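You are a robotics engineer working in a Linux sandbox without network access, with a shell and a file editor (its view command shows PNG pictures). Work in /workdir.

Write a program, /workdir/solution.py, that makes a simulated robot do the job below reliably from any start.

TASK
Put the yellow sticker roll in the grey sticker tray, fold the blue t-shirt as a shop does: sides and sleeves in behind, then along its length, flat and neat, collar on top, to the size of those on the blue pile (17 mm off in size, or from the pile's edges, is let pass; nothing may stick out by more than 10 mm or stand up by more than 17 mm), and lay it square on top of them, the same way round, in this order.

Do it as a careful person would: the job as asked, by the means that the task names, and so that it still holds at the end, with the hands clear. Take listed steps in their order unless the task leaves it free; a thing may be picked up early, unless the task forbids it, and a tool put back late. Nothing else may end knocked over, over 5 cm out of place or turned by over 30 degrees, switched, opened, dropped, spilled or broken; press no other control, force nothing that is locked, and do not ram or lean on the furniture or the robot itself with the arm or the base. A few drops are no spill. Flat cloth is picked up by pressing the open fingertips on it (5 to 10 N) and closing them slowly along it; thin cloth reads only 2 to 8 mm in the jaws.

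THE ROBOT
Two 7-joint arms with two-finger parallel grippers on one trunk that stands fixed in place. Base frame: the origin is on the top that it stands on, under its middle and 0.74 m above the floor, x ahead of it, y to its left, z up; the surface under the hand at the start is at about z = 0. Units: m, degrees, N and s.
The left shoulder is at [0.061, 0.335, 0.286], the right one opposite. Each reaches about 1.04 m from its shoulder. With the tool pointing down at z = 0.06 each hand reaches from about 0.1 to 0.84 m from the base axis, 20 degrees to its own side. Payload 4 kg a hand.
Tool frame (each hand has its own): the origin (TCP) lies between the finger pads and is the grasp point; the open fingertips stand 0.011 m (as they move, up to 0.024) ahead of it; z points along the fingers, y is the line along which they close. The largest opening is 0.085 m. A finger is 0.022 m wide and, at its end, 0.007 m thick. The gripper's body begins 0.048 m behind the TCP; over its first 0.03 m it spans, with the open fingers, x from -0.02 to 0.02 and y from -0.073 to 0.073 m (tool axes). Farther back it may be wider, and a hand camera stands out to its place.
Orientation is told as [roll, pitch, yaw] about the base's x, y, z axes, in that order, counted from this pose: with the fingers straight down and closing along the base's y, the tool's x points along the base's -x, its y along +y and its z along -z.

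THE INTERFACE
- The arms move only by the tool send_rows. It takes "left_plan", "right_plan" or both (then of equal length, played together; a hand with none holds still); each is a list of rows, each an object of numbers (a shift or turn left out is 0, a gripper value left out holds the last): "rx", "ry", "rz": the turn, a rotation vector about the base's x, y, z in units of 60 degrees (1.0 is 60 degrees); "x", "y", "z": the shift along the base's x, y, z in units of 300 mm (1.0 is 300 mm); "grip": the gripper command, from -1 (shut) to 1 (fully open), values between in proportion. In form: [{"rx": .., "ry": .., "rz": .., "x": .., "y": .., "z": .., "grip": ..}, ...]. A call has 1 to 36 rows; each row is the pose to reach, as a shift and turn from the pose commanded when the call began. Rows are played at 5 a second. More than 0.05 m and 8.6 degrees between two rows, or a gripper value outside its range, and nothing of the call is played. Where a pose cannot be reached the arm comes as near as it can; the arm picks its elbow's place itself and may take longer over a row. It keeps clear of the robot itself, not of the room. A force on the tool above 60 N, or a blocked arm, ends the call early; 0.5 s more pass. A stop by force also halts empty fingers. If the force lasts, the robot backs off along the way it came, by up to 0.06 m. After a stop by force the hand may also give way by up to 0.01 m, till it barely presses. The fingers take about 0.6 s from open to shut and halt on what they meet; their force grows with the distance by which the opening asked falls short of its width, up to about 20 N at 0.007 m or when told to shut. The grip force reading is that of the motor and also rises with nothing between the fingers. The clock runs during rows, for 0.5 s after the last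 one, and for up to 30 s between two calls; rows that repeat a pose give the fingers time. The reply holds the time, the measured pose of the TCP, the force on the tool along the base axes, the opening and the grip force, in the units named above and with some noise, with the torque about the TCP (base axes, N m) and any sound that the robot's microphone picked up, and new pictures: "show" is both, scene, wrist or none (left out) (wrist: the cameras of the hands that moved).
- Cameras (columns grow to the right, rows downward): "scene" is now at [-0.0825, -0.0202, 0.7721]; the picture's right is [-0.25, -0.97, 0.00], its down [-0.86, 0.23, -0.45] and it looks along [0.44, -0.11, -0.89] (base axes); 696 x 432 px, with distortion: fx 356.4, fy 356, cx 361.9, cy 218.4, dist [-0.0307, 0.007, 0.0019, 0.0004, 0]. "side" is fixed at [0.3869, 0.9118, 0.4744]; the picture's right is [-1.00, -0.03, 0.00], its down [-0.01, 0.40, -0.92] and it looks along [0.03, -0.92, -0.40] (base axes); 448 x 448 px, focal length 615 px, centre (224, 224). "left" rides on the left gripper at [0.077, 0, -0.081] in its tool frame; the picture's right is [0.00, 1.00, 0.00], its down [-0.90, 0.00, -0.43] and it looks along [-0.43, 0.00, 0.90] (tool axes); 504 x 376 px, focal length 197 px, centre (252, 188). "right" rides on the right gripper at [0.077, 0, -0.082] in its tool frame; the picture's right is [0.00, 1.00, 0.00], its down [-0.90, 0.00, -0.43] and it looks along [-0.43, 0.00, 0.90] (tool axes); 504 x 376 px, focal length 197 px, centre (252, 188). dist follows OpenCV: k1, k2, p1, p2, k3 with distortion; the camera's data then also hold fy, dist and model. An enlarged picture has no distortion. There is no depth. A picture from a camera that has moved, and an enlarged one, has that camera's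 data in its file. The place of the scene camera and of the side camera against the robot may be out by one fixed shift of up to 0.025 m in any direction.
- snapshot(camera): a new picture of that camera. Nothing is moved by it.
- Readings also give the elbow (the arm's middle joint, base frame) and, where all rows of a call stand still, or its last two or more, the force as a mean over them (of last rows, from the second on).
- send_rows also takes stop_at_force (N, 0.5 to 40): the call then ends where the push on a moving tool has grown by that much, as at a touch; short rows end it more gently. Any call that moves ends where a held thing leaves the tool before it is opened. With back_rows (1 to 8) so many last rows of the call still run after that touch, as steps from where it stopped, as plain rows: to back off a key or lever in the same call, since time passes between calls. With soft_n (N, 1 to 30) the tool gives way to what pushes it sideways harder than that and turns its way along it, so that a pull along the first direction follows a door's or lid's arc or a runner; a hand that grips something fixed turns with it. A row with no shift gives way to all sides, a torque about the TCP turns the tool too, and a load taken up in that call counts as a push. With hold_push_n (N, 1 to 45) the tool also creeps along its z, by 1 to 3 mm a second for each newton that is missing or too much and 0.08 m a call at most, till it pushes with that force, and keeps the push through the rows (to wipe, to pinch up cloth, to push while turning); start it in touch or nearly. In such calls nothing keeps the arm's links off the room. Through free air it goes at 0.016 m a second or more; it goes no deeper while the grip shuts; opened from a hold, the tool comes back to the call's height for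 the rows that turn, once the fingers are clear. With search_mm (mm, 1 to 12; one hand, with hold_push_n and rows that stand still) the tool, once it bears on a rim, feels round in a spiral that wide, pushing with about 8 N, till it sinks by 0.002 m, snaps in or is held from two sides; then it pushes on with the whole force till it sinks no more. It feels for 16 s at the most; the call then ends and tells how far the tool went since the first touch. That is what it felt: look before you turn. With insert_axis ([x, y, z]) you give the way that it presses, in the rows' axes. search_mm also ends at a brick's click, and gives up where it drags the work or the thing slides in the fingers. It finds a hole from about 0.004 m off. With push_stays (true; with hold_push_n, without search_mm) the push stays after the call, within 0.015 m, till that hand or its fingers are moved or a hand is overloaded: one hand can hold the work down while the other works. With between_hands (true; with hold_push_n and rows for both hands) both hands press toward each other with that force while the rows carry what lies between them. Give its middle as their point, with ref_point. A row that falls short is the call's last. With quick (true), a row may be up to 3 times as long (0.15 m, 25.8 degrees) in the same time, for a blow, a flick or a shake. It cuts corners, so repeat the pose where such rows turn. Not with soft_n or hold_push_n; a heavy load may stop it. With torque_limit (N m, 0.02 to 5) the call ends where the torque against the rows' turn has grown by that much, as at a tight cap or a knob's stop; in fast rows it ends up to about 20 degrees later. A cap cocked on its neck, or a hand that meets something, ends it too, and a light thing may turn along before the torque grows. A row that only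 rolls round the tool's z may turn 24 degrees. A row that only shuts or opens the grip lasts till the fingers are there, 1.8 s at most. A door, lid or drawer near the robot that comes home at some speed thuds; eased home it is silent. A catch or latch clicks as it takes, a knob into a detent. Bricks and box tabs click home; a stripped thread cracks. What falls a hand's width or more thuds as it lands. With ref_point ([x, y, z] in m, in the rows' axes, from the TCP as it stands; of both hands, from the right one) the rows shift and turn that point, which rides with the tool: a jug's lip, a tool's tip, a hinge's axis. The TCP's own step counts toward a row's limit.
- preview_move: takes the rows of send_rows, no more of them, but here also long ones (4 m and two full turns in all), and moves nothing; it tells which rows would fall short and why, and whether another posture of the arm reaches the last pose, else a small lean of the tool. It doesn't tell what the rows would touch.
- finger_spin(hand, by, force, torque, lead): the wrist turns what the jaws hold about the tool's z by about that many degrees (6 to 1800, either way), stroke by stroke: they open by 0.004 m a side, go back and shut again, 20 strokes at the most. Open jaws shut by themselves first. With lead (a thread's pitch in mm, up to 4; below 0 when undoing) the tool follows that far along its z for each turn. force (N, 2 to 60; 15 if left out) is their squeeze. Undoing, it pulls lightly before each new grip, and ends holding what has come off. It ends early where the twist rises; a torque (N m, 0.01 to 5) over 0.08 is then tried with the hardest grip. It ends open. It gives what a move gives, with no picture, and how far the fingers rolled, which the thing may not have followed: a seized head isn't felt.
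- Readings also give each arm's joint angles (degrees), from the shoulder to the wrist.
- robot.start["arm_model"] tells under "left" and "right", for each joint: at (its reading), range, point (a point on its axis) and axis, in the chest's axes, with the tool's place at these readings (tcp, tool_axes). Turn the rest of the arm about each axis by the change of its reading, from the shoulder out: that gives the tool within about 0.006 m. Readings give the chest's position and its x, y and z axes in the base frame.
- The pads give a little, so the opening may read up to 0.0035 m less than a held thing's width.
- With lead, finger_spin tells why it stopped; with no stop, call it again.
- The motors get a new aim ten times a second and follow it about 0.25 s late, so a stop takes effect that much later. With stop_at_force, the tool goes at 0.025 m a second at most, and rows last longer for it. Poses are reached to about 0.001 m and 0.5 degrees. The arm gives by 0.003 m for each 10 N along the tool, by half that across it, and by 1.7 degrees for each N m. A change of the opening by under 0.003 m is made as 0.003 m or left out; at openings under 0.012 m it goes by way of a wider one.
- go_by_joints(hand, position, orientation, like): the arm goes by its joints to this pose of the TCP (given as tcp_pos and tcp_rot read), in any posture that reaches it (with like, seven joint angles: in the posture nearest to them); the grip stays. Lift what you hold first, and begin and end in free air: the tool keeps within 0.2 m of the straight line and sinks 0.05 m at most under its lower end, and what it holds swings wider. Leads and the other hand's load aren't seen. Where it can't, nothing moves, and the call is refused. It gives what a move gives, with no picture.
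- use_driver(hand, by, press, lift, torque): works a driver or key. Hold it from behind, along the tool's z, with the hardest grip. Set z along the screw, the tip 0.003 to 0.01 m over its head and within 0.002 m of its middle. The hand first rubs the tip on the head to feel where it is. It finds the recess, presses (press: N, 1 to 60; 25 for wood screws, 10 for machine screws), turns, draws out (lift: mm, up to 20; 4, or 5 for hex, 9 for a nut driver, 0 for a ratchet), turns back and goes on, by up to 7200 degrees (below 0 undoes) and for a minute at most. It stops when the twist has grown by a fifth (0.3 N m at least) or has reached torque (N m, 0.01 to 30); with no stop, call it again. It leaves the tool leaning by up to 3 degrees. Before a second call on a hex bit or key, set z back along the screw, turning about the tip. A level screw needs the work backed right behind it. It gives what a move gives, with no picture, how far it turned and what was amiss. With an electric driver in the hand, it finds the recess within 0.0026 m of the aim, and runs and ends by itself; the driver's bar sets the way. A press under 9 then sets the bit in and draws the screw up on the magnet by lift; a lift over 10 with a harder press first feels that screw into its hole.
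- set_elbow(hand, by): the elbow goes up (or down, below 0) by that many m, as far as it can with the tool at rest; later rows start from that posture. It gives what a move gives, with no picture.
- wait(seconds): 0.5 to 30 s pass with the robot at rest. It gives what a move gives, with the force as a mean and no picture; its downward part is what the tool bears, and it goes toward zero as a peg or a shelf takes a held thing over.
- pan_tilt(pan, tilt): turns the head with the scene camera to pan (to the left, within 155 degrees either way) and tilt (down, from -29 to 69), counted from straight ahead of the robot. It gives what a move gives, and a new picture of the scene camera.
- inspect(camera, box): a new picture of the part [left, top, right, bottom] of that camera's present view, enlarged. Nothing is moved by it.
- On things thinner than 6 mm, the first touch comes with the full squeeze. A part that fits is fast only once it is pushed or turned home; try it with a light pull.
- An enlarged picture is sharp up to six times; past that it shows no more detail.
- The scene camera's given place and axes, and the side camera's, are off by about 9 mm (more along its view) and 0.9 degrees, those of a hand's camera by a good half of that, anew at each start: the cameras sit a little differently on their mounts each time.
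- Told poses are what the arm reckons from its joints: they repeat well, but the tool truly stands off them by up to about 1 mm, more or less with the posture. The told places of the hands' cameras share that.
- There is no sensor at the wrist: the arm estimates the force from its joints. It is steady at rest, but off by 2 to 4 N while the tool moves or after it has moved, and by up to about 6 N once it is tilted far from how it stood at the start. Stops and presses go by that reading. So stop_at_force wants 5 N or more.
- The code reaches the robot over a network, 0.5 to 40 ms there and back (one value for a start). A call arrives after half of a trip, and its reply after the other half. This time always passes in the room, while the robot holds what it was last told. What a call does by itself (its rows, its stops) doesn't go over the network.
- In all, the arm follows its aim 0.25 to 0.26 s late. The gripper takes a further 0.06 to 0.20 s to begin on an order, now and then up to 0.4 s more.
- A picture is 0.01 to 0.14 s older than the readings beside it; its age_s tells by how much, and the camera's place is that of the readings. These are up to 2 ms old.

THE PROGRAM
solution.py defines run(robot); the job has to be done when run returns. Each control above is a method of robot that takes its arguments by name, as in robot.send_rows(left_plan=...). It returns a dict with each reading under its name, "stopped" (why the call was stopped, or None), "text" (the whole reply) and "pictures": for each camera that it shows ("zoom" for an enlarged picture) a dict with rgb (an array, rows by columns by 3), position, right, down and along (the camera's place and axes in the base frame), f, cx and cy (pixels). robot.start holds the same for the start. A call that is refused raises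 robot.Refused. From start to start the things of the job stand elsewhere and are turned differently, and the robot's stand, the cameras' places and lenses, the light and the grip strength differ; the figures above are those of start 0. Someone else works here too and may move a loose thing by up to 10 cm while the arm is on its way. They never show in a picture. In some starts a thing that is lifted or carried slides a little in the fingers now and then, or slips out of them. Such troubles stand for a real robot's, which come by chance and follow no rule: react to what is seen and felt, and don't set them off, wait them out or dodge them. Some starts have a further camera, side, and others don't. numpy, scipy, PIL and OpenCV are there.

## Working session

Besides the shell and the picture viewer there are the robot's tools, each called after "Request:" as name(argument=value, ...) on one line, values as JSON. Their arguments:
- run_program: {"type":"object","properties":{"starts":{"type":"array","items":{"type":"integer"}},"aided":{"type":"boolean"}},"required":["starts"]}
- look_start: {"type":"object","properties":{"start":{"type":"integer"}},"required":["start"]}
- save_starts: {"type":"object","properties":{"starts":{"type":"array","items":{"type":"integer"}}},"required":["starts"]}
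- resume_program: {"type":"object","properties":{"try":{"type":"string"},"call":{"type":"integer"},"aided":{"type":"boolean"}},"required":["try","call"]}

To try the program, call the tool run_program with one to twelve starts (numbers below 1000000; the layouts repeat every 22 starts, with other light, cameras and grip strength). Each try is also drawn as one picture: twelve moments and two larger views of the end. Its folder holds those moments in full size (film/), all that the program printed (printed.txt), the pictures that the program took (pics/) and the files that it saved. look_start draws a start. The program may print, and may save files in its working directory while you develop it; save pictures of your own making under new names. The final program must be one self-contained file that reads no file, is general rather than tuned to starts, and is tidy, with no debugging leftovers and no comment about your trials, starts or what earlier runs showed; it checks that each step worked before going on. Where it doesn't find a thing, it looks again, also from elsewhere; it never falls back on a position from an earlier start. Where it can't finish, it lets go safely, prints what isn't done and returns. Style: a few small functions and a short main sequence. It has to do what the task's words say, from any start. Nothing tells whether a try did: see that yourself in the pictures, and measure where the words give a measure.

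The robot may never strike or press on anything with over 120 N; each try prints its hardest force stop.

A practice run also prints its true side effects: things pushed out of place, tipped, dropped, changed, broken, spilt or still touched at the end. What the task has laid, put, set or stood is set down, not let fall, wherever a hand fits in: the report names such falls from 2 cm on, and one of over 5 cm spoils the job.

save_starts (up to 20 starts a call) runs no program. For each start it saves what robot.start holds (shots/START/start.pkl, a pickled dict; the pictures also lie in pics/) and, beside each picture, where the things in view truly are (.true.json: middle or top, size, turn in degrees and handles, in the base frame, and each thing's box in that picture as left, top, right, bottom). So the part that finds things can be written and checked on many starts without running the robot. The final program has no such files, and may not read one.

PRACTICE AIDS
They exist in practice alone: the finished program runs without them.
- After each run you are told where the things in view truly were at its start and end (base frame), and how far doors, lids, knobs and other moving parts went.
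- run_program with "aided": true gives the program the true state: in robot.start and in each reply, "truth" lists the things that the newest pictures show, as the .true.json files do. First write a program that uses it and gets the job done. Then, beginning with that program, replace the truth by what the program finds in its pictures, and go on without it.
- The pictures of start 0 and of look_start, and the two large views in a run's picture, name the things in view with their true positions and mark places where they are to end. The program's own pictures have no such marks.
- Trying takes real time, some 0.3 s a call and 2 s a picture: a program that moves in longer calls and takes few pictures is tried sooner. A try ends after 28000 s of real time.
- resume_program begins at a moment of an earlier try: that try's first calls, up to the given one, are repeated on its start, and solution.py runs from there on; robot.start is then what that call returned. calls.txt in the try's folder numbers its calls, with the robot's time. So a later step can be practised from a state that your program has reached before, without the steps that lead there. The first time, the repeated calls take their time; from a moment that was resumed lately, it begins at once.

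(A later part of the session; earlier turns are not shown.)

Request:
resume_program(try="runs/038_start212", call=103, aided=true)

```text
start 212: the program ran to its end; ended at 234 s after 1 calls; force stops 0; side effects: none; picture: runs/040_start212/film.png
truly, at the start (base frame, m): yellow sticker roll middle [0.532, 0.209, 0.054], turned 99.0 degrees; day tray top [0.187, 0.202, 0.004], turned 88.0 degrees; blue t-shirt middle [0.383, -0.181, 0.002], its own corners (two of the hem, then the upper outer ends) [[0.615, -0.015, 0.002], [0.614, -0.348, 0.002], [0.267, -0.433, 0.003], [0.269, 0.072, 0.003]], the middle of its top edge [0.18, -0.18, 0.002], 100% lying open; folded blue t-shirt middle [0.507, 0.2, 0.031], turned 100.0 degrees; folded blue t-shirt middle [0.505, 0.202, 0.01], turned 97.0 degrees; grey sticker tray middle [0.187, 0.202, 0.011], turned 88.0 degrees; pliers middle [0.27, 0.538, 0.068], turned 170.0 degrees
truly, at the end (base frame, m): yellow sticker roll middle [0.188, 0.203, 0.016], turned 66.0 degrees; day tray top [0.187, 0.202, 0.004], turned 88.0 degrees; blue t-shirt middle [0.515, 0.2, 0.053], its own corners (two of the hem, then the upper outer ends) [[0.433, 0.165, 0.051], [0.427, 0.218, 0.052], [0.478, 0.165, 0.05], [0.482, 0.254, 0.055]], the middle of its top edge [0.406, 0.181, 0.043], 27% lying open; folded blue t-shirt middle [0.507, 0.2, 0.031], turned 100.0 degrees; folded blue t-shirt middle [0.505, 0.202, 0.01], turned 97.0 degrees
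top_z 0.07 corners [[0.396, 0.264, 0.063], [0.428, 0.098, 0.06], [0.622, 0.127, 0.048], [0.592, 0.303, 0.047]]
```

Request:
resume_program(try="runs/038_start218", call=103, aided=true)

```text
start 218: the program ran to its end; ended at 234 s after 1 calls; force stops 0; side effects: none; picture: runs/041_start218/film.png
truly, at the start (base frame, m): yellow sticker roll middle [0.478, 0.238, 0.054], turned 95.0 degrees; day tray top [0.188, 0.313, 0.004], turned 98.0 degrees; blue t-shirt middle [0.362, -0.145, 0.002], its own corners (two of the hem, then the upper outer ends) [[0.586, 0.032, 0.002], [0.601, -0.301, 0.002], [0.259, -0.403, 0.003], [0.236, 0.102, 0.003]], the middle of its top edge [0.159, -0.154, 0.002], 100% lying open; folded blue t-shirt middle [0.452, 0.23, 0.031], turned 96.0 degrees; folded blue t-shirt middle [0.45, 0.235, 0.01], turned 94.0 degrees; grey sticker tray middle [0.188, 0.313, 0.011], turned 98.0 degrees; pliers middle [0.22, 0.588, 0.068], turned 170.0 degrees
truly, at the end (base frame, m): yellow sticker roll middle [0.184, 0.317, 0.016], turned 98.0 degrees; day tray top [0.188, 0.313, 0.004], turned 98.0 degrees; blue t-shirt middle [0.468, 0.233, 0.052], its own corners (two of the hem, then the upper outer ends) [[0.38, 0.196, 0.051], [0.375, 0.264, 0.05], [0.44, 0.188, 0.052], [0.434, 0.282, 0.056]], the middle of its top edge [0.355, 0.218, 0.043], 29% lying open; folded blue t-shirt middle [0.452, 0.23, 0.031], turned 96.0 degrees; folded blue t-shirt middle [0.45, 0.235, 0.01], turned 94.0 degrees; grey sticker tray middle [0.188, 0.313, 0.011], turned 98.0 degrees
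top_z 0.068 corners [[0.357, 0.315, 0.056], [0.372, 0.133, 0.06], [0.57, 0.145, 0.046], [0.559, 0.331, 0.053]]
```

Request:
resume_program(try="runs/038_start221", call=104, aided=true)

```text
start 221: the program ran to its end; ended at 232 s after 1 calls; force stops 0; side effects: none; picture: runs/042_start221/film.png
truly, at the start (base frame, m): yellow sticker roll middle [0.475, 0.289, 0.054], turned 96.0 degrees; day tray top [0.227, 0.338, 0.004], turned 99.0 degrees; blue t-shirt middle [0.372, -0.134, 0.002], its own corners (two of the hem, then the upper outer ends) [[0.596, 0.042, 0.002], [0.61, -0.29, 0.002], [0.268, -0.391, 0.003], [0.246, 0.113, 0.003]], the middle of its top edge [0.169, -0.143, 0.002], 100% lying open; folded blue t-shirt middle [0.449, 0.281, 0.031], turned 98.0 degrees; folded blue t-shirt middle [0.447, 0.285, 0.01], turned 95.0 degrees; grey sticker tray middle [0.227, 0.338, 0.011], turned 99.0 degrees; pliers middle [0.22, 0.588, 0.068], turned 170.0 degrees
truly, at the end (base frame, m): yellow sticker roll middle [0.228, 0.341, 0.016], turned 105.0 degrees; day tray top [0.227, 0.338, 0.004], turned 99.0 degrees; blue t-shirt middle [0.456, 0.283, 0.053], its own corners (two of the hem, then the upper outer ends) [[0.368, 0.247, 0.052], [0.362, 0.304, 0.051], [0.432, 0.223, 0.052], [0.423, 0.337, 0.057]], the middle of its top edge [0.348, 0.268, 0.043], 26% lying open; folded blue t-shirt middle [0.449, 0.281, 0.031], turned 98.0 degrees; folded blue t-shirt middle [0.447, 0.285, 0.01], turned 95.0 degrees; grey sticker tray middle [0.227, 0.338, 0.011], turned 99.0 degrees
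top_z 0.07 corners [[0.344, 0.357, 0.059], [0.369, 0.186, 0.053], [0.56, 0.206, 0.054], [0.542, 0.378, 0.051]]
```

Request:
resume_program(try="runs/037_start206", call=103, aided=true)

```text
start 206: the program ran to its end; ended at 235 s after 1 calls; force stops 0; side effects: none; picture: runs/043_start206/film.png
truly, at the start (base frame, m): yellow sticker roll middle [0.523, 0.24, 0.054], turned 93.0 degrees; day tray top [0.195, 0.248, 0.004], turned 87.0 degrees; blue t-shirt middle [0.389, -0.192, 0.002], its own corners (two of the hem, then the upper outer ends) [[0.631, -0.042, 0.002], [0.609, -0.374, 0.002], [0.257, -0.436, 0.003], [0.291, 0.067, 0.003]], the middle of its top edge [0.187, -0.179, 0.002], 100% lying open; folded blue t-shirt middle [0.497, 0.234, 0.031], turned 94.0 degrees; folded blue t-shirt middle [0.496, 0.24, 0.01], turned 91.0 degrees; pliers middle [0.27, 0.538, 0.068], turned 170.0 degrees; grey sticker tray middle [0.195, 0.248, 0.011], turned 87.0 degrees
truly, at the end (base frame, m): yellow sticker roll middle [0.195, 0.248, 0.016], turned 72.0 degrees; day tray top [0.195, 0.248, 0.004], turned 87.0 degrees; blue t-shirt middle [0.509, 0.237, 0.052], its own corners (two of the hem, then the upper outer ends) [[0.424, 0.197, 0.053], [0.42, 0.265, 0.05], [0.477, 0.19, 0.054], [0.474, 0.285, 0.057]], the middle of its top edge [0.397, 0.224, 0.043], 28% lying open; folded blue t-shirt middle [0.497, 0.233, 0.031], turned 94.0 degrees; folded blue t-shirt middle [0.496, 0.24, 0.01], turned 91.0 degrees
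top_z 0.071 corners [[0.413, 0.321, 0.046], [0.417, 0.135, 0.058], [0.607, 0.153, 0.059], [0.599, 0.335, 0.053]]
```

```bash
cd /workdir; cp dev/final_v2.py solution.py; md5sum solution.py runs/038_start221/solution.py
```

```text
f513c837f5e2e9fbc059d83b36d9be25  solution.py
f513c837f5e2e9fbc059d83b36d9be25  runs/038_start221/solution.py
```

```bash
cd /workdir; for d in runs/03[78]_start*; do echo -n "${d##*start} n=$(wc -l < $d/calls.txt) printed=$(wc -c < $d/printed.txt) "; awk '{t[NR]=$2} END{for(i=60;i<=68;i++) printf "%.1f ", t[i]-t[i-1]; print ""}' $d/calls.txt; done; cmp solution.py dev/final_v2.py && python3 -m py_compile solution.py && grep -n '#' solution.py | cut -c1-150; grep -n -i 'start\b\|trial\|debug\|open(' solution.py
```

```text
200 n=104 printed=0 2.4 2.1 2.6 3.8 5.9 0.9 0.7 5.8 2.1 
201 n=103 printed=0 3.1 2.1 2.2 3.3 5.9 1.0 5.8 2.1 2.4 
202 n=104 printed=0 3.1 2.2 2.5 3.8 6.0 1.1 0.7 5.9 2.1 
203 n=103 printed=0 2.4 2.1 2.4 3.4 5.9 0.9 5.8 2.0 1.4 
204 n=104 printed=0 2.3 2.1 2.4 3.8 6.0 0.9 0.7 5.7 2.1 
205 n=104 printed=0 3.0 2.2 2.2 3.8 5.9 1.0 0.7 5.9 2.1 
206 n=103 printed=0 2.5 2.1 2.5 3.3 6.0 0.9 5.9 2.1 1.5 
207 n=103 printed=0 2.5 2.1 2.4 3.3 6.0 0.9 5.7 2.1 1.7 
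208 n=103 printed=0 2.3 2.1 2.2 3.3 5.9 0.9 5.7 2.0 1.7 
209 n=104 printed=0 3.0 2.2 2.4 3.9 5.9 0.9 0.7 5.9 2.1 
210 n=103 printed=0 3.0 2.2 2.4 3.3 6.0 1.6 5.9 1.9 1.3 
211 n=103 printed=0 3.1 2.1 2.2 3.5 5.9 1.0 5.7 1.9 2.5 
212 n=103 printed=0 2.5 2.1 2.3 3.3 6.0 0.9 5.7 2.0 1.6 
213 n=103 printed=0 2.5 2.1 2.4 3.3 6.0 0.9 5.8 1.9 1.3 
214 n=104 printed=0 3.0 2.2 2.4 3.8 6.0 0.9 1.4 5.8 1.9 
215 n=104 printed=0 2.5 2.1 2.4 3.8 5.9 0.9 0.7 5.7 1.9 
216 n=104 printed=0 3.1 2.1 2.5 3.3 5.9 1.0 1.5 5.7 2.1 
217 n=103 printed=0 3.0 2.1 2.3 3.3 5.9 1.0 5.7 1.9 2.2 
218 n=103 printed=0 2.5 2.1 2.6 3.3 5.9 1.0 5.7 2.0 1.5 
219 n=103 printed=0 2.6 2.1 2.5 3.3 5.9 1.0 5.7 1.9 1.5 
220 n=103 printed=0 2.5 2.1 2.2 3.3 6.2 0.9 5.7 2.0 1.7 
221 n=104 printed=0 3.0 2.2 2.4 3.9 5.9 1.0 1.5 5.7 2.1 
23:HEM, HALF_WIDTH = 0.435, 0.166          # the open shirt: from neck to hem, from middle to side seam
24:FOLD, CREASE = 0.213, 0.0945            # a shirt of the pile: from neck to fold, from middle to side
25:COLLAR_TIPS = 0.015                     # they stand out beyond the neck
36:# The forms that the shirt goes through: its outline, its rough angle, and whether its size is to be measured.
74:# ---------------------------------------------------------------- seeing
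241:# ---------------------------------------------------------------- moving
367:# ---------------------------------------------------------------- looking about
445:# ---------------------------------------------------------------- the sticker roll
492:# ---------------------------------------------------------------- handling cloth
494:# The inner finger stands on `point`; the outer one starts `gap` away, at the cloth's edge, and closes `inward`.
496:EMPTY, ALL_LAYERS = 0.001, 0.004        # the least opening with any cloth in the jaws, and with the whole packet
590:# ---------------------------------------------------------------- the shirt
592:# Where a side is pinched and how wide, the v of its crease, and the height from which it is dropped.
593:# The creases taper, so that the hem will hide behind the shoulders.
596:FOLD_AT = 0.234         # past the middle, as the hem creeps towards the collar when the packet is laid over
597:DROP = 0.05             # the fingers' height over the pile when they let the collar end go
703:# ---------------------------------------------------------------- the job
290:        self.robot, self.reply = robot, robot.start
325:        for start, end in zip(stations, stations[1:]):
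326:            count = max(max(np.linalg.norm(d[:3]) / step, np.linalg.norm(d[3:GAP]) / 7.5) for d in end - start)
327:            rows += list(np.linspace(start, end, max(int(np.ceil(count)), 1) + 1)[1:])
557:    start, end = (np.array([*to_base(place, pivot), place[2]]) for place in (job.shirt.place, goal))
563:    job.arms.move({hand: [pose(hand, start, up) for up in (0.07, 0.02, 0.008, 0, 0)] for hand in presses})
```

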